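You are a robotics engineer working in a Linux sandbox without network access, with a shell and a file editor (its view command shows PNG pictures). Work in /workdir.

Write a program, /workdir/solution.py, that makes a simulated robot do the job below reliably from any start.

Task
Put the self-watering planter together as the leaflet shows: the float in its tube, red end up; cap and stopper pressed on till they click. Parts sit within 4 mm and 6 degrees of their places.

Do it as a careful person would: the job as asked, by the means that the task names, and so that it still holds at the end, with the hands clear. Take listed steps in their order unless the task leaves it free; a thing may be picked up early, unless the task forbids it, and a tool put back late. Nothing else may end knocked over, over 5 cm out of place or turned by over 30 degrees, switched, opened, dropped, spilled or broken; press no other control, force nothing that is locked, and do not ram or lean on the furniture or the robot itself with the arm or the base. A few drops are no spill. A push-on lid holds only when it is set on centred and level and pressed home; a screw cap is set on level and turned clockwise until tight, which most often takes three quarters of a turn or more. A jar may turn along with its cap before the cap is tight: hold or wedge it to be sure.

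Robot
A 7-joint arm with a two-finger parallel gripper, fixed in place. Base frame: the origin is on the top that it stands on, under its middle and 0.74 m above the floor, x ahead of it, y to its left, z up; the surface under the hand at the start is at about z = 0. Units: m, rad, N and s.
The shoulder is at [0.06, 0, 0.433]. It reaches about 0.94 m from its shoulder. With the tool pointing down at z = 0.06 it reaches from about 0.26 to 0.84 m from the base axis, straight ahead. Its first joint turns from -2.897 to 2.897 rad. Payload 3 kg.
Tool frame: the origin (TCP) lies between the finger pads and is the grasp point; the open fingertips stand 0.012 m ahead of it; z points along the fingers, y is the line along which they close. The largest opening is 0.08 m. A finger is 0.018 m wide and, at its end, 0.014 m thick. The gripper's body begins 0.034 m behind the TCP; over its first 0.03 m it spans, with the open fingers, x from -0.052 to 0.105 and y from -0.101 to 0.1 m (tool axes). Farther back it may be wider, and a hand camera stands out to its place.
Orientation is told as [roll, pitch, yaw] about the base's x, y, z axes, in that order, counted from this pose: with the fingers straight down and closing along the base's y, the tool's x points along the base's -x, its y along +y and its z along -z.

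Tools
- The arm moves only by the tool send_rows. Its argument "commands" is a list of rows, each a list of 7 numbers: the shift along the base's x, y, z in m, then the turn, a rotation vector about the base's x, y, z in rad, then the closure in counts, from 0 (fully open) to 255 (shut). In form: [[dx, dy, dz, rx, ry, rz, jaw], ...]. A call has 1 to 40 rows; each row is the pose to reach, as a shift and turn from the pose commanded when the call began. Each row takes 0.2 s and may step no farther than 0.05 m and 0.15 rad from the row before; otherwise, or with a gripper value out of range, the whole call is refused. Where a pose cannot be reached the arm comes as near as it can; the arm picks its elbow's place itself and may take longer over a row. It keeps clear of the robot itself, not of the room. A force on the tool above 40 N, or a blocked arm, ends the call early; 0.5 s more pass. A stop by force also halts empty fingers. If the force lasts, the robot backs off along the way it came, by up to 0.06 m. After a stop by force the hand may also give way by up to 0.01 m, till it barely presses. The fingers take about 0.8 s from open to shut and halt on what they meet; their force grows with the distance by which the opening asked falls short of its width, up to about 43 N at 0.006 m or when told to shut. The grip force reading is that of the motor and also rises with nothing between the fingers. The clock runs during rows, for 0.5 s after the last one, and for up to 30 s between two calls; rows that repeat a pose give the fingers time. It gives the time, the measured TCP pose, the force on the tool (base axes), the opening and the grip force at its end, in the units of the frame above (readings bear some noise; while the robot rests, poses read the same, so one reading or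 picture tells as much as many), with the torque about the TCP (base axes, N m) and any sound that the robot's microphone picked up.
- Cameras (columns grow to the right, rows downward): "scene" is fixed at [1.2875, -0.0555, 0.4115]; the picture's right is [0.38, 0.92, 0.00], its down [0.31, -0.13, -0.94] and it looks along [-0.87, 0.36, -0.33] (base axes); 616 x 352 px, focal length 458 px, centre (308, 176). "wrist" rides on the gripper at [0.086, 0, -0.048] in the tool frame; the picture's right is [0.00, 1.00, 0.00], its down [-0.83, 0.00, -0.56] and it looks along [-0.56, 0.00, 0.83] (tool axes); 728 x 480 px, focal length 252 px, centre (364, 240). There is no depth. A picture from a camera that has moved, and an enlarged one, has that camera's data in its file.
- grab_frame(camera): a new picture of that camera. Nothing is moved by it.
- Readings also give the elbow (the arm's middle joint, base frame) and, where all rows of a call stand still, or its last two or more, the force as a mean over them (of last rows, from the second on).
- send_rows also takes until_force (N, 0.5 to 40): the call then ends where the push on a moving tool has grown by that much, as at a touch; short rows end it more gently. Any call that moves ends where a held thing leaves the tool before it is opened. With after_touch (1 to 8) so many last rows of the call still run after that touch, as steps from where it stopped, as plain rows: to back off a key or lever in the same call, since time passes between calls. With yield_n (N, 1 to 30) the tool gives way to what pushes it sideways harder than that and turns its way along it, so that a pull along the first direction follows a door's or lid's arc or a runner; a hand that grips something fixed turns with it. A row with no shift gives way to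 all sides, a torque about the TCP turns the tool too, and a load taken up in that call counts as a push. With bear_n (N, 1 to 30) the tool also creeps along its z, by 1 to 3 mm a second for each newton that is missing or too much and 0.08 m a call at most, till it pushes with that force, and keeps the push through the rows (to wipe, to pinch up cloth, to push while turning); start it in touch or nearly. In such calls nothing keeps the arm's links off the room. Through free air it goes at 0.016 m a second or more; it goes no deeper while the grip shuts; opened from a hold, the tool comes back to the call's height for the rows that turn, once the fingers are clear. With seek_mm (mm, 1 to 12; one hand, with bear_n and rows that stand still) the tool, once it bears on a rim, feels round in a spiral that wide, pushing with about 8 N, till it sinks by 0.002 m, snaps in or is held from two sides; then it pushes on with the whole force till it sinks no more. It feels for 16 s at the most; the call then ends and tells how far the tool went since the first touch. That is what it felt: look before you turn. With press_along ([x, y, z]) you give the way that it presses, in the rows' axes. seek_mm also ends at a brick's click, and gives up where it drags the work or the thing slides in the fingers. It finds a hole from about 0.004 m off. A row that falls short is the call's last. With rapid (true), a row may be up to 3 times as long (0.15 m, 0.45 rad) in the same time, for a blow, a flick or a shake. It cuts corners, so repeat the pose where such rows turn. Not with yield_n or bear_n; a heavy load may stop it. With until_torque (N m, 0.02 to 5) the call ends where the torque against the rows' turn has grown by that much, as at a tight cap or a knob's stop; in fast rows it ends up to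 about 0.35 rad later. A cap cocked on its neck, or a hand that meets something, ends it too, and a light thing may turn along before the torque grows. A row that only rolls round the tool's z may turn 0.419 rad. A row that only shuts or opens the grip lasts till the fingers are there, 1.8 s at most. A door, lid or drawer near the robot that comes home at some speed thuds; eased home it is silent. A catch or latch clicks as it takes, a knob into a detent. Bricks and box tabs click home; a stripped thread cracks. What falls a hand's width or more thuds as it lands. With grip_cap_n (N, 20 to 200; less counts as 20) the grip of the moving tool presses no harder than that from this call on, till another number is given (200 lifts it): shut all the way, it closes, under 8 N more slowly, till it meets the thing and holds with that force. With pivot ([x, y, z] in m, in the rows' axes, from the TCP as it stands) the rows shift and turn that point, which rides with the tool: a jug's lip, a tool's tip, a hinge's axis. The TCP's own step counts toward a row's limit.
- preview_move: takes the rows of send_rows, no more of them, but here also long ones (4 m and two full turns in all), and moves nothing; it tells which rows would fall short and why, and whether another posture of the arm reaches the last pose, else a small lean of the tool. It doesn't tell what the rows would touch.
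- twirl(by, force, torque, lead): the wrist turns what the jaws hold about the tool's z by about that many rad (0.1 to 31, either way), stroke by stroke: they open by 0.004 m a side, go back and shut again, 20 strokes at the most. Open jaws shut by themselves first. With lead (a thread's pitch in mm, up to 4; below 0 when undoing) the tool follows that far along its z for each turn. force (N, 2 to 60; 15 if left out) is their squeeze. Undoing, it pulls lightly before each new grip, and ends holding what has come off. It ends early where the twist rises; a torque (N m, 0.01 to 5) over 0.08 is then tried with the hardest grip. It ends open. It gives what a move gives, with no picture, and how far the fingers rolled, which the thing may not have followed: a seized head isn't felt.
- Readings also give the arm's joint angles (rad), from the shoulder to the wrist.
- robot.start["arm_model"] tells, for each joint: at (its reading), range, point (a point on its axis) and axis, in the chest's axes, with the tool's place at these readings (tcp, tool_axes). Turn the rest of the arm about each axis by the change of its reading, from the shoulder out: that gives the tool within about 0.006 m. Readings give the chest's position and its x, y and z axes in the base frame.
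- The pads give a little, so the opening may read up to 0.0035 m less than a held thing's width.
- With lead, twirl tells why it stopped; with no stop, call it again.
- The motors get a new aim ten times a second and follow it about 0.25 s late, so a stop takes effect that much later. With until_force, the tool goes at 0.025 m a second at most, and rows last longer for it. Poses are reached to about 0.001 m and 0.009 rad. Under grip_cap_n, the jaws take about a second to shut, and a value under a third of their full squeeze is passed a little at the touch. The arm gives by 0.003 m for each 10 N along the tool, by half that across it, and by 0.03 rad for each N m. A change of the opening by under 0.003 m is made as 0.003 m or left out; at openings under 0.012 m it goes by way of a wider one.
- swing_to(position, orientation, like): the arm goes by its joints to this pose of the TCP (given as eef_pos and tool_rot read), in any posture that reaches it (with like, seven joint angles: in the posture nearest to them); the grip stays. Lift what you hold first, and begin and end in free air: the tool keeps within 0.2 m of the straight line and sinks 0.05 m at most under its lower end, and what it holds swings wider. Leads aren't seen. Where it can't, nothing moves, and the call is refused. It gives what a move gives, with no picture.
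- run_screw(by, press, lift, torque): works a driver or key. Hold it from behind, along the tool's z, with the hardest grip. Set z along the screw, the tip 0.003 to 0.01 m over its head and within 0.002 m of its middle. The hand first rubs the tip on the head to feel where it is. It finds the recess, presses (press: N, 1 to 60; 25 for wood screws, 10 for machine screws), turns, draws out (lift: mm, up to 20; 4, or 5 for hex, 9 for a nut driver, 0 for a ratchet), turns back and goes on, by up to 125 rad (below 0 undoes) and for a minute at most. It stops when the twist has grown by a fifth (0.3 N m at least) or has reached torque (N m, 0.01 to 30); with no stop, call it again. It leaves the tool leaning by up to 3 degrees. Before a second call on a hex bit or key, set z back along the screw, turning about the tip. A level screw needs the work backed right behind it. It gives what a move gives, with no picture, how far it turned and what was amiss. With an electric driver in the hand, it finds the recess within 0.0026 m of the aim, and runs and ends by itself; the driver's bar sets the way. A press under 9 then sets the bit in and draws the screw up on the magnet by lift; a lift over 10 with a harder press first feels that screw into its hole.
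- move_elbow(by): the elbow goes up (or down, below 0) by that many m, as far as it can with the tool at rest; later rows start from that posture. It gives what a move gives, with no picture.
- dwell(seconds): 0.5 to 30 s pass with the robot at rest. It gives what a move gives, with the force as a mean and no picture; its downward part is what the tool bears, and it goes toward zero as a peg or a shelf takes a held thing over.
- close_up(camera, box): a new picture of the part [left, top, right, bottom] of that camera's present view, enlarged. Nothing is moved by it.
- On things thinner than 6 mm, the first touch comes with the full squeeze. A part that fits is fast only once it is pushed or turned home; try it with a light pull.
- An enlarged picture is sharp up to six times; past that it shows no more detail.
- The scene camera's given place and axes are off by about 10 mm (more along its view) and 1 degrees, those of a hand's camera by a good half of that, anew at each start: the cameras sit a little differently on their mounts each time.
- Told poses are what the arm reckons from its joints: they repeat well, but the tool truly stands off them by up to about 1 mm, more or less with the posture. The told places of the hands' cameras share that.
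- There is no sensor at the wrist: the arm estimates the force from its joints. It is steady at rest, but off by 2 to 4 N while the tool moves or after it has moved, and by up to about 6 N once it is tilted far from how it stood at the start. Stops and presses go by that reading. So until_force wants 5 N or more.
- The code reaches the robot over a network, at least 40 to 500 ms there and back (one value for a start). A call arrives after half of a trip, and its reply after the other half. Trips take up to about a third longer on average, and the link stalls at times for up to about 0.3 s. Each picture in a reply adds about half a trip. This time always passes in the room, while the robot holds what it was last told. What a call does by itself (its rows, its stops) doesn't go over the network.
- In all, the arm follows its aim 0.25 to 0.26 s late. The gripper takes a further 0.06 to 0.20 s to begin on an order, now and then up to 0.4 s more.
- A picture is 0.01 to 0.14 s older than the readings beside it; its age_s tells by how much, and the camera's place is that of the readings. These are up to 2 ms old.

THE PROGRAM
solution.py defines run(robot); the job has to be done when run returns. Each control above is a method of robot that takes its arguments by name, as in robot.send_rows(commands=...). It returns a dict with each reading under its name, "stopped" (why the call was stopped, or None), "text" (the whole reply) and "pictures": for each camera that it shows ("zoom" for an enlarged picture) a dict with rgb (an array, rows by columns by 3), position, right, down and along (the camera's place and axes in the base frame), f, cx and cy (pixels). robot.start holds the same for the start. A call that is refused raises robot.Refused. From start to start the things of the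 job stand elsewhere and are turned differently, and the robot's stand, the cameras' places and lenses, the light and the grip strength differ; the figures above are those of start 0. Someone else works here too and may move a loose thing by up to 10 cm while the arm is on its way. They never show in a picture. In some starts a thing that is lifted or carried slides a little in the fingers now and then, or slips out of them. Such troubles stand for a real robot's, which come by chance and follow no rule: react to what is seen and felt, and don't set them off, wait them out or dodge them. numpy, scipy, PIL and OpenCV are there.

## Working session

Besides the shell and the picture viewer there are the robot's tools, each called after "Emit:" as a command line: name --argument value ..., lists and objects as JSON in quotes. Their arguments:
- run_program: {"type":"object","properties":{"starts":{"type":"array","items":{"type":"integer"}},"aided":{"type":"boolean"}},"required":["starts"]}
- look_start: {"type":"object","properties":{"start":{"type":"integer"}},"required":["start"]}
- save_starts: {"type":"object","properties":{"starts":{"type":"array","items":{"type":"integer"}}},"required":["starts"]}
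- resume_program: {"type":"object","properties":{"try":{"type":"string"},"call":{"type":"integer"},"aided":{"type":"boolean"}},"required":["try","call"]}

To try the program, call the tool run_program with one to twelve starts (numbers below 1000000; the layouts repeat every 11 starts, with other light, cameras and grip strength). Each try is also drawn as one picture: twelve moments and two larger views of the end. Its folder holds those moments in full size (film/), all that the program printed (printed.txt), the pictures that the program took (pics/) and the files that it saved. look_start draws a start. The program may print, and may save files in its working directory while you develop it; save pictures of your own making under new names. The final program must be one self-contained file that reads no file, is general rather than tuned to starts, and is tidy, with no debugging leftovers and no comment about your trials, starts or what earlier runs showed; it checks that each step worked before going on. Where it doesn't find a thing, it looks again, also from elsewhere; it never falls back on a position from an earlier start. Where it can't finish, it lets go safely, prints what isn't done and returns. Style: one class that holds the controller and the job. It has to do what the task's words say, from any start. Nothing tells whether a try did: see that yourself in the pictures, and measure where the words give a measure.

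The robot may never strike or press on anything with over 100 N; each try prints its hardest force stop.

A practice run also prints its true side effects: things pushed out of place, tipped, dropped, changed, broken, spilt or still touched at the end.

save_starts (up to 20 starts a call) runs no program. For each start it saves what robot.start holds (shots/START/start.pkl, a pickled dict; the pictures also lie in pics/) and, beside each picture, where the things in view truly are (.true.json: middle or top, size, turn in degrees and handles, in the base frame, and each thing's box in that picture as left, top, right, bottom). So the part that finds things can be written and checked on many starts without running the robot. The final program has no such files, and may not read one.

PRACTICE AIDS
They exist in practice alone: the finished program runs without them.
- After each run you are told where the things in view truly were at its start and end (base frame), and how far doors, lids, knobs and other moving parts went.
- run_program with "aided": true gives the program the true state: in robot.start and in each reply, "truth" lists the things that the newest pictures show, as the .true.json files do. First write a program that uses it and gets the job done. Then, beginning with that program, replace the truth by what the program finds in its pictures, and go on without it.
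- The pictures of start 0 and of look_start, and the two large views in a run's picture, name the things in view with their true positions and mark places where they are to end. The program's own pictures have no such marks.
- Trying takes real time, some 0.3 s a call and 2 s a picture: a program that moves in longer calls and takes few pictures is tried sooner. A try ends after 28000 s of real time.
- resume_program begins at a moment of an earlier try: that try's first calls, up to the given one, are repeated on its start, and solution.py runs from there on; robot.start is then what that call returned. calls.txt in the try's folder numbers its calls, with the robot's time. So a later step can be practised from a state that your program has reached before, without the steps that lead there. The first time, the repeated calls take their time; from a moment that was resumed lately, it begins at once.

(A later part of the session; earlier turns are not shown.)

```bash
cd /workdir && sed -n 830,1112p src/d_job.py
```

```text
            if not self.refresh(self.look(), item) and not found_twice:
                item.missing, doubted = True, planned
                continue
            change = motion(item.part, planned, item.place)
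            if hold.target is None:
                change = frame(apply(item.place, hold.spot) - apply(planned, hold.spot))
            hover, pose, *lift = (pose_of(change @ tool_frame(step), step[3])
                                  for step in (hold.hover, hold.pose, *hold.lift))
            room = self.approaches(pose, self.bodies(hold.opening), self.obstacles(near=pose))[0]
            if norm((pose - hold.pose) * POSE_SCALE) > 0.012 or room < 0.0005 or not self.follow([hover]):
                continue
            if self.descend(pose):
                if hold.target is None:
                    self.drag(item, lift, hold)
                    return hold
                if (found_twice or self.between_fingers(item)) and self.close_on(item, hold, pose):
                    self.move(lift, 0.012)
                    return hold
            item.missing, doubted = True, planned
            self.let_go(hold.opening, hold.way)
        return None

    def drag(self, item, path, hold):
        """Takes a lying thing along with the fingertips, which are in or behind it, for as long as it gives way."""
        poses, index = np.array([self.pose, *path]), 0
        while index < len(path):
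            self.move(path[index:], 0.005, until_force=10)
            before, index = index, np.argmin(norm((poses - self.pose) * POSE_SCALE))
            if index < before + 2:
                break
        shift = (self.pose - [hold.pose, *hold.lift][index])[:3] * [1, 1, 0]
        item.place, item.missing = frame(shift) @ hold.trail[index], True
        self.let_go(hold.opening, hold.way)

    def descend(self, pose):
        self.creep(pose, 0.004, 7)
        return norm((self.pose - pose) * POSE_SCALE) < 0.004

    def between_fingers(self, item):
        view = self.look()
        place = align([view], item.part, item.place, (0.002, 0.002, 0, 0, 0, 0.02 * bool(item.part.symmetry)), 0.003)
        return norm(place[:3, 3] - item.place[:3, 3]) < 0.004 and (
            contrast(view, item.part, place)[0] > 0.08 or support(view, item.part, place) > 0.3)

    def close_on(self, item, hold, pose):
        """Shuts the fingers on a thing, near the pose of a hold; False where they didn't get it.

        They are not told to shut all the way on a seedling: should its plug slip, they would jam under the leaves.
        """
        self.grip(hold.width - 0.014 if item.part is SEEDLING else 0)
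        if abs(self.reading['finger_gap'] + 0.0015 - hold.width) > 0.005:
            return False
        self.held, self.width, item.takes = item, hold.width, item.takes + 1
        self.grasp = frame(local(tool_frame(self.pose), pose[:3]) * [1, 0, 1]) @ hold.grasp
        item.place = item.origin = tool_frame(pose) @ hold.grasp
        return True

    def twist(self, item, target):
        """Turns a seated thing on the spot, from above, till it stands as the leaflet shows; False where it can't."""
        angle, options = -askew(item.place, target), []
        obstacles = self.obstacles([item], item.place[:3, 3])
        for hold in self.holds(item):
            poses = spread([hold.pose, hold.pose + [0, 0, 0, angle, 0, 0]], 1, 0.1)
            room = min(clearance(pose, self.bodies(hold.opening if pose is poses[-1] else hold.width), obstacles, 0.012)
                       for pose in poses)
            if abs(hold.pose[4:]).max() < 0.3 and room > 0.001 and self.strain(poses[-1]) < 1:
                options.append((hold.cost + 0.012 / room, hold, poses[-1]))
        for _, hold, end in sorted(options, key=lambda option: option[0])[:8]:
            route = self.route_to(hold.hover, [hold.pose, end])
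            if route:
                self.grip(hold.opening)
                if self.follow(route) and self.descend(hold.pose) and self.close_on(item, hold, hold.pose):
                    self.move([end], until_force=10)
                    item.place = upright(*item.place[:3, 3], heading(item.place) + self.pose[3] - hold.pose[3])
                self.let_go(hold.opening, hold.way)
                return True
        return False

    def insert(self, target):
        """Lowers the held thing into its seat and lets go of it there; False where it is still in the hand or lost."""
        item, carrier, sought, rounds = self.held, target.carrier, False, [7, len(FEELING_SPOTS)]
        for _ in range(6):
            release = self.bring_over(target)
            if not self.held or not rounds:
                return False
            if release is None:
                continue
            around = [apply(self.load_place(), corners(item.part.bounds))]
            around += [apply(self.trough.place, corners(TROUGH.bounds))] if carrier else []
            view = self.look(np.vstack(around))
            self.sight_load(view)
            if carrier and not self.sight_planter(view) and not sought:
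                sought = True
                self.find_planter()
                continue
            places = [seat_place(target, release.spin + flip) for flip in (0, item.part.symmetry)]
            place = max(places, key=lambda option: np.trace(option @ np.linalg.inv(self.load_place())))
            home = pose_of(place @ np.linalg.inv(self.grasp), self.pose[3])
            if norm((home - release.pose)[3:]) > 0.15:
                continue
            if self.lower(target, home, release.drop, FEELING_SPOTS[:rounds.pop(0) if carrier else 1]):
                item.place = frame((self.pose - home)[:3] * [1, 1, 0]) @ place
                self.let_go(release.opening, release.way)
                return True
            if self.held:
                self.move([np.r_[self.pose[:2], max(self.pose[2], release.hover[2]), self.pose[3:]]], 0.01)
        return False

    def bring_over(self, target):
        """Carries the held thing to just over its seat; returns the release that it is ready for."""
        releases = self.releases(self.held, self.grasp, self.width, target, self.pose[3])[:8] if self.held else []
        for release in releases:
            route = (self.route_to(release.hover, [release.pose], self.low_way(release.hover))
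                     or self.route_to(release.hover, [release.pose]))
            if route:
                return release if self.follow(route) else None
        return None

    def lower(self, target, home, drop, spots):
        """Feels for the seat at spots round the aim; True once the load is home, or as near as it is to be let go."""
        self.clicked = False
        for spot in spots:
            aim = shifted(home, spot)
            above = shifted(aim, (target.depth + 0.004) * UP)
            level = max(self.pose[2], above[2])
            way = [np.r_[self.pose[:2], level, self.pose[3:]], np.r_[above[:2], level, above[3:]], above]
            if not self.move(way, 0.01, until_force=15):
                return False
            self.creep(shifted(aim, (drop or -0.003) * UP), 0.0025, 6)
            short = self.pose[2] - home[2] - drop
            if not self.held or short < (0.003 if target.carrier and not target.clicks else 0.005):
                return bool(self.held) and (not target.clicks or self.press(home[2]))
        return False

    def press(self, level):
        """Pushes the load down ever harder till it clicks, then takes the force off."""
        for force in (12, 20, 30):
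            if self.held and not self.clicked:
                aim = np.r_[self.pose[:2], level - 0.002 - 0.0004 * force, self.pose[3:]]
                self.move([aim], 0.001, until_force=force)
                if self.reading['wrist_force'][2] > 5:
                    self.send([shifted(self.pose, 0.0003 * self.reading['wrist_force'][2] * UP)])
        return bool(self.held) and self.clicked

    def let_go(self, opening, way):
        self.held = None
        self.grip(opening)
        self.move([shifted(self.pose, way * back) for back in (0.02, 0.065)], 0.012)

    def put_aside(self):
        """Frees the hand: on the bare table if it can, else by lowering its load till it touches."""
        item = self.held
        for target in self.free_seats(item) if item else ():
            if self.held and self.insert(target):
                item.missing = True
        if self.held:
            self.creep(np.r_[self.pose[:2], 0.02, self.pose[3:]], 0.005, 6)
        if self.held:
            item.place, item.missing = self.load_place(), True
            self.let_go(self.width + 0.018, UP)

    def inspect(self, item, target):
        """Whether a thing is in its seat, as seen from where the hand is, or else from above.

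        A view from the side doesn't tell how a seedling is turned.
        """
        looks, place = item.part.seated, seat_place(target)
        for attempt in range(int(item.part is SEEDLING and self.pose[4] < -0.3), 3):
            if attempt and not self.hover_over(apply(place, item.part.bounds[0].sum(0) * UP), 0.17,
                                               self.pose[3] + np.pi / 2 * (attempt - 1), 0.4 / attempt):
                continue
            view = self.look()
            spins = np.arange(12) * np.pi / 12 if item.part is SEEDLING else [0]
            start = max((item.place @ upright(0, 0, 0, spin) for spin in spins),
                        key=lambda spun: contrast(view, looks, spun)[0])
            fit = align([view], looks, start, (0.002, 0.002, 0.0005, 0, 0, 0.1 * bool(looks.symmetry)), 0.003)
            if support(view, looks, fit) > 0.35 and norm(fit[:3, 3] - place[:3, 3]) < 0.005:
                item.place = right_way([view], looks, fit) if looks.symmetry else item.place
                return item is not self.deck or abs(askew(item.place, target)) < 1
        if self.find(item) and norm(item.place[:3, 3] - place[:3, 3]) > 0.005:
            return False
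        item.place, item.missing = place, False
        return True

    def make_room(self, item):
        """Puts aside what keeps the hand from a thing, or else pushes the thing into the open; False if it can't."""
        if item.missing:
            return False
        for other in self.hindrances(item):
            if self.pick(other, lambda it: self.plans(it, None)):
                self.put_aside()
                return True
        return bool(self.pick(item, lambda it: [self.plan_shove(it)]))

    def build_in(self, target):
        """One step of the leaflet: returns the thing that sits in the seat after it, or None."""
        loose = [other for other in self.things if other.part is target.part and not other.carrier]
        item, failed, misses, self.berth = None, [], 0, WIDE_BERTH
        for _ in range(24):
            item = item or min(loose, key=lambda it: (failed.count(it), it.missing or norm(it.place[:2, 3])))
            hold = self.pick(item, lambda it: self.plans(it, target))
            if hold is None:
                failed.append(item)
                if failed.count(item) == 1:
                    if not item.missing and self.hover_over(item.place[:3, 3], 0.3):
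                        item.missing = not self.refresh(self.look(), item)
                elif not self.make_room(item) and all(failed.count(other) > 1 for other in loose):
                    if self.berth == NARROW_BERTH or item.missing:
                        break
                    self.berth = NARROW_BERTH
                item = None
                continue
            if self.held and self.insert(hold.target):
                item.missing = hold.target is not target
                if not item.missing and self.inspect(item, target) and self.straighten(item, target):
                    item.carrier = target.carrier
                    return item
            misses += bool(self.held)
            self.put_aside()
            if misses == 4:
                break
            if hold.target is target:
                self.find_planter()
        return None

    def straighten(self, item, target):
        """Gives a seated seedling the turn that the leaflet shows; False where it is out of its seat after that."""
        for _ in range(3):
            if item.part is not SEEDLING or abs(askew(item.place, target)) < 0.07 or not self.twist(item, target):
                break
            if not self.inspect(item, target):
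                return False
        return True

    def assemble(self):
        """Takes the steps of the leaflet in their order, as far as they work; returns those done and those left."""
        steps = [seat(DECK, self.trough, (0, 0, 0.058), 0.012),
                 seat(STOPPER, self.deck, (0, 0, 0.015), 0.009, clicks=True),
                 seat(TUBE, self.deck, (GAUGE_HOLE, 0, -0.0485), 0.0535),
                 seat(FLOAT, self.tube, (0, 0, 0.004), 0.1, (0.027, 0.045)),
                 seat(CAP, self.tube, (0, 0, 0.094), 0.01, clicks=True),
                 *(seat(BASKET, self.deck, (x, 0, -0.03), 0.035, (0, 0.003)) for x in BASKET_HOLES)]
        done = []
        while steps:
            item = self.build_in(steps[0])
            if item is None:
                break
            done.append((item, steps.pop(0)))
            if item.part is BASKET:
                item.place = self.deck.place @ frame(local(self.deck.place, item.place[:3, 3]))
                steps.append(seat(SEEDLING, item, (0, 0, 0.004), 0.042, (0, 0.0045)))
        return done, steps

    def check_over(self, done):
        """A last look at the seedlings, which a touch may have turned; tells what isn't as the leaflet shows."""
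        for item, target in done:
            if item.part is SEEDLING:
                self.hover_over(item.place[:3, 3] + 0.07 * UP, 0.22)
                if not (self.inspect(item, target) and self.straighten(item, target)):
                    print('Not done: a seedling is no longer in its basket.')
                elif abs(askew(item.place, target)) > 0.1:
                    print('Not done: a seedling is in its basket, but is turned askew.')

    def run(self):
        self.survey()
        if self.trough.missing or not self.find_planter():
            print('Not done: the trough was not found, so nothing is assembled.')
            return
        if not self.board.missing and local(self.trough.place, self.board.place[:3, 3])[0] < 0:
            self.trough.place = self.trough.place @ upright(0, 0, 0, np.pi)
        done, left = self.assemble()
        self.check_over(done)
        for step in left[:1]:
            print(f'Not done: the {step.part.name} is not in its place, nor is what follows it in the leaflet.')
        self.hover_over(self.trough.place[:3, 3], 0.36)


def run(robot):
    PlanterAssembler(robot).run()
```

```bash
cd /workdir && ls runs | tail -12; cat dev/trace.py; ls runs/055_start231 | head -20; echo runs/055_start231/state_353.pkl > dev/resume.txt; realpath runs/055_start231/state_353.pkl > dev/resume.txt; cat dev/resume.txt
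```

```text
050_start226
051_start226
052_start226
053_start226
054_start226
055_start230
055_start231
055_start232
055_start233
055_start234
055_start235
056_start232


# ---- development only
import pickle, time, os
_LOG=[]; _T={'truth':[]}
_N={'planter trough':'trough','planter deck':'deck','filler stopper':'stopper','gauge tube':'tube','gauge float':'float','gauge cap':'cap','net basket':'basket','seedling plug':'seedling','seedling board':'board'}
np.set_printoptions(precision=3,suppress=True,linewidth=200)
_F=open('trace.txt','w')
def _p(*a): print(*a,file=_F,flush=True)
def _err(item,place=None):
    place=item.place if place is None else place
    if place is None: return 'None'
    c=apply(place,item.part.middle if item.part is not BOARD else [0,0,.018]); L=[t for t in _T['truth'] if _N.get(t['name'])==item.part.name]
    if not L: return '%s@%s'%(item.part.name,c)
    t=min(L,key=lambda t:norm(c-t['centre']))
    return '%s@%s err%s'%(item.part.name,c,((c-t['centre'])*1e3).round(1))+(' dyaw%.1f'%np.degrees(wrap(heading(place)-np.radians(t['yaw']),item.part.symmetry)) if item.part.symmetry else '')+' tilt%.1f/%s'%(np.degrees(tilt(place)),t['tilt'])
class _Proxy:
    def __init__(s,r): s._r=r; s.start=r.start; s.Refused=r.Refused; s.n=0
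    def __getattr__(s,name):
        def f(**k):
            s.n+=1
            A=_T.get('A'); D=_T.get('drop')
            if name=='send_rows' and D and A.held and _T.get('carry') and A.held.part.name in D and D[A.held.part.name]:
                rows=[list(x) for x in k['commands']]; f=D[A.held.part.name].pop(0)
                if f>=0:
                    i=min(len(rows)-1,int(f if f>=1 else f*len(rows))); j=255*(1-(A.width+0.012)/0.08)
                    rows=rows[:i+1]+[x[:6]+[j] for x in (rows[i+1:]+[rows[-1]]*5)[:4]]
                    s._r.send_rows(commands=rows[-40:] if len(rows)<=40 else rows[:40]); k=dict(commands=[[0]*6+[A.jaw]]); _p('DROP',A.held.part.name,i)
            try: r=getattr(s._r,name)(**k)
            except s._r.Refused as e: _p('   #%d REFUSED'%s.n,name,str(e)[:200]); raise
            if r.get('truth') and r.get('pictures'): _T['truth']=r['truth']
            A=_T.get('A')
            if name=='preview_move':
                if r.get('would fall short'): _p('   #%d preview %d rows:'%(s.n,len(k['commands'])),str(r['would fall short'])[:130])
            elif name in('grab_frame','close_up'):
                _LOG.append(dict(tag='c%d'%s.n,pics={k:dict(p,rgb=cv2.imencode('.jpg',p['rgb'],[1,97])[1].tobytes()) for k,p in r['pictures'].items()},gains=A.gains,pos=A.reading['eef_pos'],rot=A.reading['tool_rot'],gap=A.reading['finger_gap'],truth=_T['truth'],mount=A.mount,grasp=A.grasp,held=A.held and A.held.part.name,places=[(t.part.name,t.place) for t in A.things]))
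            else:
                _p('   #%d t%.0f %s'%(s.n,r['time'],name[:5]),np.array(r['eef_pos']),np.array(r['tool_rot'][::-1]).round(2),'gap',r['finger_gap'],'G%.0f'%r['grip_force'],'F',r['wrist_force'],'q',np.array(r['joint angles']).round(1),k.get('until_force',''),r.get('heard') or '',(r['stopped'] or '').replace('the force on the tool changed by as much as was asked','touch').split(';')[0][11:120],(r['text'][:300] if 'seek_mm' in k else ''))
            return r
        return f
def _wrap(name,show):
    f=getattr(PlanterAssembler,name)
    def g(self,*a,**k):
        t0=time.process_time(); r=f(self,*a,**k)
        _p(name,'#%d'%self.robot.n,'%.1fs'%(time.process_time()-t0),show(self,r,*a)); return r
    setattr(PlanterAssembler,name,g)
_wrap('study',lambda s,r,*a:(s.mount[:3,3]*1e3).round(1).tolist()+[t.part.name for t in s.things if t.missing])
_wrap('survey',lambda s,r:'\n   '+'\n   '.join(_err(t) for t in s.things))
_wrap('plan',lambda s,r,i,t,h:(i.part.name,r and (r.pose,round(r.opening,3),r.way,round(r.cost,2))))
_wrap('plan_tow',lambda s,r,h:r and (r.pose,len(r.lift),r.lift[-1],r.spot))
_wrap('drag',lambda s,r,i,*a:_err(i))
_wrap('plan_shove',lambda s,r,h:r and (r.pose,r.lift[-1]-r.pose))
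_wrap('refresh',lambda s,r,v,i:(r,_err(i)))
_wrap('find',lambda s,r,i:(r,_err(i)))
_wrap('pick',lambda s,r,i,t:(bool(r),i.part.name,'drag' if r and not r.target else 'aside' if r and not r.target.carrier else ''))
_wrap('find_planter',lambda s,r:(r,_err(s.trough)))
_wrap('between_fingers',lambda s,r,i:(r,_err(i)))
_wrap('sight_load',lambda s,r,v:(_err(s.held,tool_frame(s.pose)@s.grasp),round(support(v,s.held.part,tool_frame(s.pose)@s.grasp),2)))
_wrap('sight_planter',lambda s,r,v:(r,_err(s.deck if s.deck.carrier else s.trough)))
_wrap('insert',lambda s,r,t:(r,t.part.name))
_wrap('lower',lambda s,r,t,h,d,sp:(r,t.part.name,((s.pose-h)[:3]*1e3).round(1),round(d*1e3),h[3:].round(2)))
_wrap('inspect',lambda s,r,i,t:(r,_err(i),(local(t.carrier.place@t.offset,i.place[:3,3])*1e3).round(1)))
for _n in globals().get('_MORE',()): _wrap(_n,lambda s,r,*a:str(r)[:60])
_send=PlanterAssembler.send
def _send2(s,poses,**o):
    r=_send(s,poses,**o)
    if not s.reading['stopped']: _p('      off',((s.pose-poses[-1])*1e3).round(1).tolist())
    return r
PlanterAssembler.send=_send2
_bring=PlanterAssembler.bring_over
def _bring2(s,t):
    _T['carry']=bool(t.carrier)
    try: return _bring(s,t)
    finally: _T['carry']=False
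PlanterAssembler.bring_over=_bring2
_locate=locate
def locate(views,looks,hints,ground):
    r=_locate(views,looks,hints,ground); _p('locate',len(views),len(hints),round(r[0],2),apply(r[1],looks.middle),round(np.degrees(tilt(r[1])))); return r
_wrap('low_way',lambda s,r,g:np.array(r)[:,:4].round(2).tolist() if r else r)
_wrap('twist',lambda s,r,i,t:(r,_err(i)))
_PARTS={p.name:p for p in (TROUGH,BOARD,DECK,STOPPER,TUBE,FLOAT,CAP,BASKET,SEEDLING)}
_build=PlanterAssembler.build_in; _T['done']=[]; _T['skip']=[]
def _build2(s,target):
    if _T['skip']:
        i=_T['skip'].pop(0); _T['done'].append(i)
        if i<0: r=thing(-1,target.part); r.place=seat_place(target); return r
        return s.things[i]
    ids=[id(t) for t in s.things]
    st={k:v for k,v in vars(s).items() if k not in('robot','things','trough','deck','stopper','cap','float','board','tube','held')}
    pickle.dump(dict(st=st,things=[(t.place,t.carrier and ids.index(id(t.carrier)),t.missing) for t in s.things],done=_T['done'],pics=_T['pics']),open('state_%d.pkl'%s.robot.n,'wb'))
    _p('STEP #%d'%s.robot.n,target.part.name)
    r=_build(s,target) if target.carrier.carrier or target.carrier is s.trough else None
    if not r and _T['drop'] and target.part is not DECK:
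        print('FAIL',target.part.name); r=thing(-1,target.part); r.place=seat_place(target); _T['done'].append(-1); return r
    if r: _T['done'].append(ids.index(id(r)))
    return r
PlanterAssembler.build_in=_build2
def run(robot):
    P=_Proxy(robot); S=None
    rng=np.random.default_rng(int(robot.start['pictures']['wrist']['rgb'].sum()) if 'pictures' in robot.start and robot.start['pictures'] else 0)
    R=lambda:float(rng.integers(1,5)) if rng.random()<0.7 else float(rng.uniform(0.2,0.9))
    _T['drop']=eval(open('/workdir/dev/drops.txt').read(),dict(R=R))
    if robot.start['time']>1:
        path=open('/workdir/dev/resume.txt').read().strip(); S=pickle.load(open(path,'rb')); P.n=int(path.split('_')[-1][:-4])
        P.start=dict(robot.start,pictures=S['pics'])
    _T['pics']={'wrist':P.start['pictures']['wrist']}
    A=_T['A']=PlanterAssembler(P)
    if S:
        vars(A).update(S['st']); _T['skip']=list(S['done'])
        for t,(p,c,m) in zip(A.things,S["things"]): t.place,t.carrier,t.missing=p,None if c is None else A.things[c],m
        A.berth=WIDE_BERTH; A.survey=lambda:vars(A).pop('survey'); A.find_planter=lambda:bool(vars(A).pop('find_planter'))
    if S and os.path.exists('/workdir/dev/exp.py'): A.run=lambda:exec(open('/workdir/dev/exp.py').read(),dict(globals(),A=A))
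    try: A.run()
    finally: pickle.dump(_LOG,open('log.pkl','wb'))
calls.txt
film
film.png
log.pkl
pics
printed.txt
solution.py
state_129.pkl
state_146.pkl
state_163.pkl
state_181.pkl
state_198.pkl
state_216.pkl
state_34.pkl
state_353.pkl
state_52.pkl
trace.txt
/workdir/runs/055_start231/state_353.pkl
```

Emit:
resume_program --try "055_start231" --call 353 --aided true

```text
start 231: the program ran to its end; ended at 1060 s after 84 calls; force stops 0; side effects: none; picture: runs/057_start231/film.png
truly, at the start (base frame, m): planter trough middle [0.444, 0.282, 0.035], turned 2.0 degrees; planter deck middle [0.131, 0.299, 0.012], turned 24.0 degrees; gauge tube middle [0.645, 0.235, 0.061], turned 0.0 degrees; gauge float middle [0.705, 0.235, 0.053], turned 0.0 degrees; net basket middle [0.635, 0.315, 0.032], turned 0.0 degrees; seedling plug middle [0.775, 0.315, 0.056], turned 0.0 degrees; net basket middle [0.707, 0.315, 0.032], turned 0.0 degrees; seedling plug middle [0.838, 0.315, 0.056], turned 0.0 degrees; filler stopper middle [0.835, 0.235, 0.021], turned 0.0 degrees; gauge cap middle [0.77, 0.235, 0.016], turned 0.0 degrees; seedling board middle [0.735, 0.28, 0.018], turned 0.0 degrees
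truly, at the end (base frame, m): planter trough middle [0.444, 0.282, 0.035], turned 2.0 degrees; planter deck middle [0.445, 0.282, 0.07], turned 2.0 degrees; gauge tube middle [0.553, 0.286, 0.062], turned 2.0 degrees; gauge float middle [0.553, 0.285, 0.058], turned -14.0 degrees; net basket middle [0.501, 0.284, 0.051], turned -28.0 degrees; seedling plug middle [0.389, 0.281, 0.079], turned -178.0 degrees; net basket middle [0.39, 0.281, 0.051], turned 24.0 degrees; seedling plug middle [0.502, 0.284, 0.079], turned -179.0 degrees; filler stopper middle [0.445, 0.282, 0.084], turned 96.0 degrees; gauge cap middle [0.553, 0.286, 0.111], turned 1.0 degrees; yellow t-shirt middle [0.526, 0.508, 0.032], its own corners (two of the hem, then the upper outer ends) [[0.531, 0.429, 0.001], [0.522, 0.501, 0.001], [0.624, 0.557, 0.001], [0.449, 0.453, 0.001]], the middle of its top edge [0.548, 0.592, 0.005], 20% lying open; seedling board middle [0.735, 0.28, 0.018], turned 0.0 degrees
```

```bash
cd /workdir && grep -v "^   #\|      off" runs/057_start231/trace.txt | cut -c1-200 | head -60; cat runs/057_start231/printed.txt; realpath runs/055_start232/state_382.pkl > dev/resume.txt
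```

```text
STEP #353 seedling
plan #353 0.0s ('seedling', None)
plan #353 0.0s ('seedling', None)
plan #353 0.0s ('seedling', None)
plan #353 0.0s ('seedling', None)
plan #353 0.0s ('seedling', None)
pick #353 12.8s (False, 'seedling', '')
plan #358 0.0s ('seedling', None)
plan #358 0.0s ('seedling', None)
plan #358 0.0s ('seedling', None)
plan #358 0.0s ('seedling', None)
plan #358 0.0s ('seedling', None)
pick #358 13.2s (False, 'seedling', '')
plan_shove #359 19.1s (array([ 0.461,  0.213,  0.054,  1.309, -0.3  ,  0.   ]), array([-0.001, -0.04 , -0.007,  0.   ,  0.   ,  0.   ]))
refresh #362 0.3s (True, 'seedling@[0.442 0.201 0.019] err[ 0.1  1.3 -1.1] dyaw0.5 tilt83.8/84')
drag #367 0.0s seedling@[0.442 0.185 0.019] err[ -0.1 -15.1  -1.1] dyaw0.4 tilt83.8/84
pick #367 19.5s (True, 'seedling', 'drag')
locate 3 3 0.69 [0.437 0.159 0.02 ] 83
find #377 7.0s (True, 'seedling@[0.437 0.159 0.02 ] err[ 0.4 -0.   0.6] dyaw0.3 tilt82.7/84')
plan #378 0.8s ('seedling', (array([ 0.431,  0.157,  0.027, -0.082, -0.322,  0.314]), np.float64(0.046), array([0., 0., 1.]), np.float64(6.4)))
refresh #381 0.5s (True, 'seedling@[0.437 0.159 0.02 ] err[-0.4  0.3  0.6] dyaw-0.2 tilt82.7/84')
between_fingers #384 0.1s (np.True_, 'seedling@[0.437 0.159 0.02 ] err[-0.4  0.3  0.6] dyaw-0.2 tilt82.7/84')
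pick #386 19.7s (True, 'seedling', 'aside')
low_way #386 0.3s [[0.43, 0.16, 0.07, -0.09], [0.52, 0.09, 0.07, -0.09]]
sight_load #389 0.0s ('seedling@[0.517 0.093 0.081] err[-0.1  0.6 -0.3] dyaw-0.1 tilt1.2/1', np.float64(0.87))
lower #391 0.0s (True, 'seedling', array([ 0.6, -0.1, -0.2]), 0, array([-0.19,  1.12, -0.  ]))
insert #393 1.2s (True, 'seedling')
locate 3 1 0.82 [0.519 0.093 0.047] 0
find #403 6.0s (True, 'seedling@[0.519 0.093 0.047] err[0.5 1.  0.3] dyaw-0.1 tilt0.0/0')
plan #404 8.1s ('seedling', (array([ 0.52 ,  0.092,  0.056, -0.665,  0.8  ,  0.   ]), np.float64(0.055), array([ 0.564, -0.443,  0.697]), np.float64(4.19)))
refresh #408 0.2s (True, 'seedling@[0.518 0.094 0.047] err[0.1 2.  0.3] dyaw0.7 tilt0.0/0')
between_fingers #411 0.1s (np.True_, 'seedling@[0.518 0.094 0.047] err[0.1 2.  0.3] dyaw0.7 tilt0.0/0')
pick #413 16.2s (True, 'seedling', '')
low_way #413 0.7s [[0.52, -0.01, 0.1, -0.64], [0.39, 0.18, 0.1, 3.17]]
sight_load #421 0.1s ('seedling@[0.393 0.28  0.145] err[ 2.   0.5 -0.1] dyaw0.5 tilt7.7/7', np.float64(0.91))
sight_planter #421 0.1s (np.True_, 'deck@[0.446 0.283 0.07 ] err[ 1.4  0.9 -0.1] dyaw-0.3 tilt0.0/0')
lower #423 0.0s (True, 'seedling', array([-0.3, -0.3,  5. ]), 4, array([3.17, 0.94, 0.  ]))
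insert #425 4.1s (True, 'seedling')
inspect #426 0.1s (True, 'seedling@[0.391 0.282 0.079] err[2.1 0.6 0. ] dyaw-0.1 tilt0.0/0', array([ 0.3, -0.1, -0.1]))
inspect #432 0.1s (True, 'seedling@[0.502 0.284 0.079] err[ 0.2 -0.3  0.1] dyaw0.1 tilt0.0/0', array([-0.4, -0.6, -0.1]))
inspect #435 0.1s (True, 'seedling@[0.389 0.282 0.079] err[0.3 0.6 0.1] dyaw-0.4 tilt0.0/0', array([-1.6, -0. , -0.1]))
```

Emit:
resume_program --try "055_start232" --call 382 --aided true

```text
start 232: the program ran to its end; ended at 1395 s after 189 calls; force stops 1, the hardest at 40 N; side effects: none; picture: runs/058_start232/film.png
truly, at the start (base frame, m): planter trough middle [0.312, 0.268, 0.035], turned 1.0 degrees; planter deck middle [0.007, 0.296, 0.012], turned 24.0 degrees; gauge tube middle [0.545, 0.235, 0.061], turned 0.0 degrees; gauge float middle [0.605, 0.235, 0.053], turned 0.0 degrees; net basket middle [0.535, 0.315, 0.032], turned 0.0 degrees; seedling plug middle [0.675, 0.315, 0.056], turned 0.0 degrees; net basket middle [0.607, 0.315, 0.032], turned 0.0 degrees; seedling plug middle [0.738, 0.315, 0.056], turned 0.0 degrees; filler stopper middle [0.735, 0.235, 0.021], turned 0.0 degrees; gauge cap middle [0.67, 0.235, 0.016], turned 0.0 degrees; yellow t-shirt middle [0.426, 0.508, 0.032], its own corners (two of the hem, then the upper outer ends) [[0.43, 0.429, 0.001], [0.422, 0.501, 0.001], [0.524, 0.557, 0.001], [0.349, 0.453, 0.001]], the middle of its top edge [0.448, 0.592, 0.005], 20% lying open; seedling board middle [0.635, 0.28, 0.018], turned 0.0 degrees; planter leaflet middle [0.023, 0.537, 0.133], turned 4.0 degrees
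truly, at the end (base frame, m): planter trough middle [0.312, 0.268, 0.035], turned 1.0 degrees; planter deck middle [0.312, 0.268, 0.07], turned 1.0 degrees; gauge tube middle [0.421, 0.271, 0.062], turned 2.0 degrees; gauge float middle [0.422, 0.271, 0.058], turned 1.0 degrees; net basket middle [0.369, 0.269, 0.051], turned 2.0 degrees; seedling plug middle [0.369, 0.269, 0.079], turned -179.0 degrees; net basket middle [0.256, 0.267, 0.051], turned 10.0 degrees; seedling plug middle [0.257, 0.268, 0.079], turned -179.0 degrees; filler stopper middle [0.312, 0.268, 0.084], turned 113.0 degrees; gauge cap middle [0.421, 0.271, 0.111], turned 2.0 degrees; yellow t-shirt middle [0.426, 0.508, 0.032], its own corners (two of the hem, then the upper outer ends) [[0.43, 0.429, 0.001], [0.422, 0.501, 0.001], [0.524, 0.557, 0.001], [0.349, 0.453, 0.001]], the middle of its top edge [0.448, 0.592, 0.005], 20% lying open; seedling board middle [0.635, 0.28, 0.018], turned 0.0 degrees
```

```bash
cd /workdir && grep -v "      off" runs/058_start232/trace.txt | grep -v "^plan #.*None" | cut -c1-230 | grep -v "^   #.*preview" | grep -n "force\|^[a-z]\|STEP" | head -80; cat runs/058_start232/printed.txt; realpath runs/055_start230/state_427.pkl > dev/resume.txt
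```

```text
1:STEP #382 seedling
2:pick #382 14.6s (False, 'seedling', '')
4:pick #384 15.0s (False, 'seedling', '')
5:plan_shove #385 19.3s (array([ 0.331,  0.199,  0.057, -1.571,  0.6  , -0.3  ]), array([ 0.006, -0.04 , -0.007,  0.   ,  0.   ,  0.   ]))
9:refresh #389 0.3s (False, 'seedling@[0.325 0.191 0.018] err[-44.9 -75.9 -61.4] dyaw72.7 tilt84.4/0')
14:locate 3 1 0.0 [0.325 0.191 0.018] 84
29:locate 3 2 0.61 [0.737 0.315 0.056] 1
30:find #438 21.2s (True, 'seedling@[0.737 0.315 0.056] err[-0.7  0.3 -0.2] dyaw-0.0 tilt0.7/0')
31:plan_shove #439 3.9s (array([0.74 , 0.377, 0.026, 2.356, 0.3  , 0.   ]), array([-0.01 , -0.126,  0.   ,  0.   ,  0.   ,  0.   ]))
34:refresh #442 0.3s (True, 'seedling@[0.737 0.314 0.056] err[-0.5 -0.5 -0.2] dyaw0.5 tilt0.7/0')
40:drag #447 0.0s seedling@[0.728 0.202 0.056] err[  -9.5 -113.3   -0.2] dyaw-0.0 tilt0.7/0
41:pick #447 45.2s (True, 'seedling', 'drag')
47:locate 3 5 0.68 [0.832 0.288 0.019] 85
48:find #458 6.7s (True, 'seedling@[0.832 0.288 0.019] err[-0.2 -0.2 -0.5] dyaw-6.5 tilt85.2/84')
49:plan #459 1.3s ('seedling', (array([0.831, 0.288, 0.022, 3.396, 0.612, 0.   ]), np.float64(0.055), array([0., 0., 1.]), np.float64(4.41)))
53:refresh #463 0.2s (True, 'seedling@[0.832 0.288 0.019] err[ 0.4  0.1 -0.5] dyaw-5.7 tilt85.2/84')
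56:between_fingers #466 0.1s (np.True_, 'seedling@[0.832 0.288 0.019] err[ 0.4  0.1 -0.5] dyaw-5.7 tilt85.2/84')
59:pick #468 11.3s (True, 'seedling', 'aside')
60:low_way #468 0.5s [[0.83, 0.19, 0.06, 3.41], [0.51, -0.01, 0.06, 3.27]]
62:sight_load #471 0.4s ('seedling@[0.513 0.091 0.067] err[1.2 0.1 1.1] dyaw-5.1 tilt85.9/84', np.float64(0.55))
65:lower #473 0.0s (True, 'seedling', array([-0.2,  0.2, -3.7]), 0, array([3.27, 0.62, 0.01]))
68:insert #475 1.6s (True, 'seedling')
75:locate 3 4 0.7 [0.51  0.077 0.019] 85
76:find #488 6.5s (True, 'seedling@[0.51  0.077 0.019] err[-0.1  0.3 -1. ] dyaw-43.6 tilt85.1/84')
77:plan #489 2.1s ('seedling', (array([ 0.492,  0.076,  0.02 ,  3.19 , -0.485,  0.   ]), np.float64(0.053), array([0., 0., 1.]), np.float64(4.58)))
80:refresh #492 0.3s (False, 'seedling@[0.51  0.077 0.019] err[-0.1  0.3 -1. ] dyaw-43.6 tilt85.1/84')
85:locate 3 3 0.58 [0.51  0.077 0.02 ] 83
86:find #502 6.5s (True, 'seedling@[0.51  0.077 0.02 ] err[-0.  -0.1 -0.3] dyaw-31.8 tilt83.1/84')
87:plan #503 2.2s ('seedling', (array([ 0.517,  0.077,  0.023,  3.179, -0.351,  0.   ]), np.float64(0.055), array([0., 0., 1.]), np.float64(2.68)))
91:refresh #507 0.2s (True, 'seedling@[0.51  0.077 0.02 ] err[ 0.3  0.4 -0.3] dyaw-30.5 tilt83.1/84')
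96:pick #511 37.3s (True, 'seedling', 'aside')
97:low_way #511 0.2s [[0.52, 0.08, 0.06, 3.2], [0.52, 0.08, 0.06, 2.94]]
100:sight_load #515 0.1s ('seedling@[0.51  0.09  0.084] err[-1.2 -0.9  0.5] dyaw-0.2 tilt0.7/1', np.float64(0.92))
101:low_way #515 0.2s [[0.51, 0.09, 0.09, 1.1], [0.51, 0.09, 0.09, 1.03]]
103:sight_load #518 0.1s ('seedling@[0.51  0.09  0.082] err[-1.  -1.   1.2] dyaw-0.3 tilt0.4/1', np.float64(0.89))
106:lower #520 0.0s (True, 'seedling', array([0.5, 0.4, 1. ]), 0, array([1.03, 1.11, 0.01]))
109:insert #522 2.6s (True, 'seedling')
114:locate 3 1 0.79 [0.511 0.092 0.047] 0
115:find #532 7.1s (True, 'seedling@[0.511 0.092 0.047] err[-0.7  0.5  0.3] dyaw-0.2 tilt0.0/0')
116:plan #533 22.8s ('seedling', (array([ 0.51 ,  0.09 ,  0.056, -2.22 ,  0.87 , -0.   ]), np.float64(0.055), array([-0.462, -0.609,  0.645]), np.float64(7.65)))
120:refresh #537 0.2s (True, 'seedling@[0.512 0.092 0.047] err[0.4 1.1 0.3] dyaw-0.2 tilt0.0/0')
123:between_fingers #540 0.1s (np.True_, 'seedling@[0.512 0.092 0.047] err[0.4 1.1 0.3] dyaw-0.2 tilt0.0/0')
126:pick #542 31.9s (True, 'seedling', '')
127:low_way #542 0.3s [[0.51, 0.09, 0.1, -2.22], [0.41, 0.16, 0.1, -0.12]]
130:sight_load #546 0.1s ('seedling@[0.256 0.266 0.147] err[-0.2  0.3  0.4] dyaw-0.4 tilt2.8/2', np.float64(0.78))
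131:sight_planter #546 0.1s (np.True_, 'deck@[0.312 0.268 0.071] err[0.1 0.2 0.5] dyaw0.3 tilt0.0/0')
134:lower #548 0.0s (True, 'seedling', array([-0.3,  0.8,  4.8]), 4, array([3.16, 0.92, 0.  ]))
137:insert #550 8.9s (True, 'seedling')
138:inspect #551 0.2s (True, 'seedling@[0.258 0.268 0.08 ] err[ 0.7 -0.4  0.8] dyaw0.6 tilt0.0/0', array([1.2, 0.2, 0. ]))
142:inspect #557 0.1s (True, 'seedling@[0.369 0.268 0.08 ] err[-1.2  1.   0.8] dyaw-0.1 tilt0.0/0', array([ 0.6, -2.2,  0. ]))
150:twist #565 4.6s (True, 'seedling@[0.369 0.268 0.08 ] err[-1.2  1.   0.8] dyaw-12.7 tilt0.0/0')
151:inspect #566 0.1s (True, 'seedling@[0.368 0.269 0.08 ] err[-1.4  0.3  0.6] dyaw1.3 tilt0.0/0', array([-0.6, -0.8, -0.2]))
153:inspect #569 0.1s (True, 'seedling@[0.256 0.268 0.08 ] err[-0.6  0.3  0.8] dyaw-0.3 tilt0.0/0', array([-0. ,  0.9,  0.1]))
```

Emit:
resume_program --try "055_start230" --call 427 --aided true

```text
start 230: the program ran to its end; ended at 1851 s after 304 calls; force stops 0; side effects: none; picture: runs/059_start230/film.png
truly, at the start (base frame, m): planter trough middle [0.428, 0.263, 0.035], turned -5.0 degrees; planter deck middle [0.08, 0.261, 0.012], turned 7.0 degrees; gauge tube middle [0.645, 0.235, 0.061], turned 0.0 degrees; gauge float middle [0.705, 0.235, 0.053], turned 0.0 degrees; net basket middle [0.635, 0.315, 0.032], turned 0.0 degrees; seedling plug middle [0.775, 0.315, 0.056], turned 0.0 degrees; net basket middle [0.707, 0.315, 0.032], turned 0.0 degrees; seedling plug middle [0.838, 0.315, 0.056], turned 0.0 degrees; filler stopper middle [0.835, 0.235, 0.021], turned 0.0 degrees; gauge cap middle [0.77, 0.235, 0.016], turned 0.0 degrees; planter leaflet middle [0.171, 0.529, 0.133], turned -2.0 degrees; yellow t-shirt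 middle [0.526, 0.508, 0.032], its own corners (two of the hem, then the upper outer ends) [[0.531, 0.429, 0.001], [0.522, 0.501, 0.001], [0.624, 0.557, 0.001], [0.449, 0.453, 0.001]], the middle of its top edge [0.548, 0.592, 0.005], 20% lying open
truly, at the end (base frame, m): planter trough middle [0.428, 0.263, 0.035], turned -5.0 degrees; planter deck middle [0.429, 0.264, 0.07], turned -5.0 degrees; gauge tube middle [0.537, 0.256, 0.062], turned 3.0 degrees; gauge float middle [0.537, 0.255, 0.058], turned 3.0 degrees; net basket middle [0.484, 0.26, 0.051], turned 33.0 degrees; seedling plug middle [0.517, 0.086, 0.02], turned -126.0 degrees; net basket middle [0.373, 0.269, 0.051], turned 11.0 degrees; seedling plug middle [0.483, 0.258, 0.079], turned -3.0 degrees; filler stopper middle [0.429, 0.264, 0.084], turned 1.0 degrees; gauge cap middle [0.537, 0.256, 0.111], turned 11.0 degrees; yellow t-shirt middle [0.526, 0.508, 0.032], its own corners (two of the hem, then the upper outer ends) [[0.531, 0.429, 0.001], [0.522, 0.501, 0.001], [0.624, 0.557, 0.001], [0.449, 0.453, 0.001]], the middle of its top edge [0.548, 0.592, 0.005], 21% lying open; seedling board middle [0.735, 0.28, 0.018], turned 0.0 degrees
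Not done: the seedling is not in its place, nor is what follows it in the leaflet.
```

```bash
cd /workdir && grep -v "      off" runs/059_start230/trace.txt | grep -v "^plan #.*None" | cut -c1-200 | grep -v "^   #" | head -150
```

```text
STEP #427 seedling
pick #427 7.1s (False, 'seedling', '')
pick #429 7.2s (False, 'seedling', '')
plan_shove #429 34.2s None
pick #429 34.2s (False, 'seedling', '')
pick #429 7.3s (False, 'seedling', '')
plan_shove #430 7.2s (array([ 0.335,  0.419,  0.058,  1.833,  0.   , -0.3  ]), array([-0.032, -0.025, -0.007,  0.   ,  0.   ,  0.   ]))
refresh #433 0.2s (True, 'seedling@[0.302 0.41  0.02 ] err[0.1 0.8 0.2] dyaw-10.1 tilt83.3/84')
drag #438 0.0s seedling@[0.29 0.4  0.02] err[-12.2  -8.7   0.2] dyaw-9.8 tilt83.3/84
pick #438 7.6s (True, 'seedling', 'drag')
locate 3 3 0.67 [0.283 0.397 0.02 ] 83
find #451 8.0s (True, 'seedling@[0.283 0.397 0.02 ] err[-0.4  0.7  0.2] dyaw-11.2 tilt83.3/84')
pick #451 15.2s (False, 'seedling', '')
plan_shove #452 5.0s (array([ 0.315,  0.408,  0.058,  2.094,  0.   , -0.3  ]), array([-0.032, -0.023, -0.007,  0.   ,  0.   ,  0.   ]))
refresh #455 0.3s (True, 'seedling@[0.283 0.397 0.02 ] err[0.1 0.9 0.2] dyaw-11.1 tilt83.3/84')
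drag #460 0.0s seedling@[0.271 0.387 0.02 ] err[-12.1  -8.9   0.2] dyaw-11.2 tilt83.3/84
pick #460 5.4s (True, 'seedling', 'drag')
locate 3 3 0.67 [0.26  0.376 0.018] 86
find #473 7.8s (True, 'seedling@[0.26  0.376 0.018] err[-0.5  0.6 -1.1] dyaw-10.6 tilt86.2/84')
plan #474 1.9s ('seedling', (array([ 0.254,  0.372,  0.027, -0.027, -0.382,  0.323]), np.float64(0.046), array([0., 0., 1.]), np.float64(6.65)))
plan #485 3.3s ('seedling', (array([ 0.254,  0.372,  0.027, -0.027, -0.382,  0.323]), np.float64(0.046), array([0., 0., 1.]), np.float64(6.36)))
refresh #488 0.2s (False, 'seedling@[0.26  0.376 0.018] err[-0.5  0.6 -1.1] dyaw-10.6 tilt86.2/84')
locate 3 3 0.72 [0.261 0.376 0.019] 85
find #501 7.5s (True, 'seedling@[0.261 0.376 0.019] err[-0.5  0.7 -0.1] dyaw-2.8 tilt84.8/84')
plan #503 4.2s ('seedling', (array([ 0.253,  0.372,  0.027, -0.069, -0.453,  0.334]), np.float64(0.046), array([0., 0., 1.]), np.float64(6.59)))
plan #514 3.5s ('seedling', (array([ 0.253,  0.372,  0.027, -0.069, -0.453,  0.334]), np.float64(0.046), array([0., 0., 1.]), np.float64(6.3)))
refresh #517 0.2s (True, 'seedling@[0.263 0.376 0.019] err[ 1.5  0.5 -0.1] dyaw-2.5 tilt84.8/84')
pick #521 60.6s (True, 'seedling', 'aside')
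low_way #521 0.1s []
sight_load #525 0.0s ('seedling@[0.526 0.09  0.078] err[-0.6  0.3  0.1] dyaw-0.1 tilt2.8/3', np.float64(0.85))
lower #527 0.0s (True, 'seedling', array([0.4, 0.1, 0.1]), 0, array([-0.1 ,  0.95,  0.  ]))
insert #529 1.8s (True, 'seedling')
locate 3 1 0.92 [0.528 0.09  0.047] 0
find #539 6.3s (True, 'seedling@[0.528 0.09  0.047] err[0.5 1.4 0.2] dyaw0.2 tilt0.0/0')
plan #540 11.0s ('seedling', (array([0.525, 0.091, 0.056, 2.883, 0.8  , 0.   ]), np.float64(0.055), array([-0.693,  0.184,  0.697]), np.float64(3.95)))
refresh #543 0.2s (True, 'seedling@[0.528 0.092 0.047] err[1.2 2.5 0.2] dyaw0.2 tilt0.0/0')
between_fingers #546 0.1s (np.True_, 'seedling@[0.528 0.092 0.047] err[1.2 2.5 0.2] dyaw0.2 tilt0.0/0')
pick #549 19.5s (True, 'seedling', '')
find_planter #558 2.1s (True, 'trough@[0.428 0.263 0.035] err[0.4 0.5 0. ] dyaw1.1 tilt0.0/0')
locate 3 3 0.63 [0.517 0.087 0.02 ] 84
find #568 6.2s (True, 'seedling@[0.517 0.087 0.02 ] err[-0.   0.9  0.3] dyaw28.7 tilt83.6/84')
plan #569 1.5s ('seedling', (array([ 0.511,  0.083,  0.024,  0.591, -0.459,  0.   ]), np.float64(0.055), array([0., 0., 1.]), np.float64(2.03)))
refresh #572 0.2s (True, 'seedling@[0.517 0.087 0.02 ] err[0.3 0.9 0.3] dyaw27.7 tilt83.6/84')
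locate 3 5 0.63 [0.517 0.087 0.02 ] 84
find #592 5.9s (True, 'seedling@[0.517 0.087 0.02 ] err[-0.   0.9  0.3] dyaw28.8 tilt83.6/84')
plan #593 1.5s ('seedling', (array([ 0.511,  0.083,  0.024,  0.593, -0.459, -0.   ]), np.float64(0.055), array([0., 0., 1.]), np.float64(2.03)))
refresh #596 0.2s (True, 'seedling@[0.517 0.087 0.02 ] err[0.4 0.9 0.3] dyaw27.7 tilt83.6/84')
locate 3 5 0.63 [0.517 0.087 0.02 ] 84
find #615 6.8s (True, 'seedling@[0.517 0.087 0.02 ] err[-0.   1.   0.3] dyaw28.5 tilt83.6/84')
plan #616 1.7s ('seedling', (array([ 0.511,  0.083,  0.024,  0.588, -0.459, -0.   ]), np.float64(0.055), array([0., 0., 1.]), np.float64(2.03)))
refresh #619 0.3s (True, 'seedling@[0.518 0.087 0.02 ] err[0.8 1.1 0.3] dyaw27.7 tilt83.6/84')
locate 3 5 0.62 [0.517 0.087 0.02 ] 84
find #638 7.2s (True, 'seedling@[0.517 0.087 0.02 ] err[-0.   0.9  0.3] dyaw28.6 tilt83.6/84')
plan #639 1.6s ('seedling', (array([ 0.511,  0.083,  0.024,  0.59 , -0.459, -0.   ]), np.float64(0.055), array([0., 0., 1.]), np.float64(2.03)))
refresh #642 0.3s (True, 'seedling@[0.518 0.087 0.02 ] err[0.6 0.8 0.3] dyaw27.6 tilt83.6/84')
locate 3 5 0.63 [0.517 0.087 0.02 ] 84
find #662 7.5s (True, 'seedling@[0.517 0.087 0.02 ] err[0.  0.9 0.3] dyaw28.8 tilt83.6/84')
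plan #663 1.6s ('seedling', (array([ 0.511,  0.083,  0.024,  0.592, -0.459, -0.   ]), np.float64(0.055), array([0., 0., 1.]), np.float64(2.03)))
refresh #666 0.2s (True, 'seedling@[0.518 0.087 0.02 ] err[0.5 0.7 0.3] dyaw27.5 tilt83.6/84')
locate 3 5 0.61 [0.517 0.087 0.02 ] 84
find #686 7.6s (True, 'seedling@[0.517 0.087 0.02 ] err[0.2 1.  0.3] dyaw28.8 tilt83.6/84')
plan #687 1.6s ('seedling', (array([ 0.511,  0.083,  0.024,  0.593, -0.459, -0.   ]), np.float64(0.055), array([0., 0., 1.]), np.float64(2.03)))
refresh #690 0.2s (True, 'seedling@[0.517 0.087 0.02 ] err[0.4 0.6 0.3] dyaw27.5 tilt83.6/84')
locate 3 5 0.63 [0.517 0.087 0.02 ] 84
find #710 7.4s (True, 'seedling@[0.517 0.087 0.02 ] err[0.1 0.9 0.3] dyaw28.8 tilt83.6/84')
plan #711 1.7s ('seedling', (array([ 0.511,  0.083,  0.024,  0.593, -0.459, -0.   ]), np.float64(0.055), array([0., 0., 1.]), np.float64(2.03)))
refresh #714 0.2s (True, 'seedling@[0.518 0.087 0.02 ] err[0.5 1.  0.3] dyaw27.8 tilt83.6/84')
pick #720 126.9s (False, 'seedling', '')
inspect #729 0.8s (True, 'seedling@[0.483 0.259 0.079] err[-0.2  1.2  0.5] dyaw0.4 tilt0.0/0', array([-3.9, -2.1, -0.7]))
```

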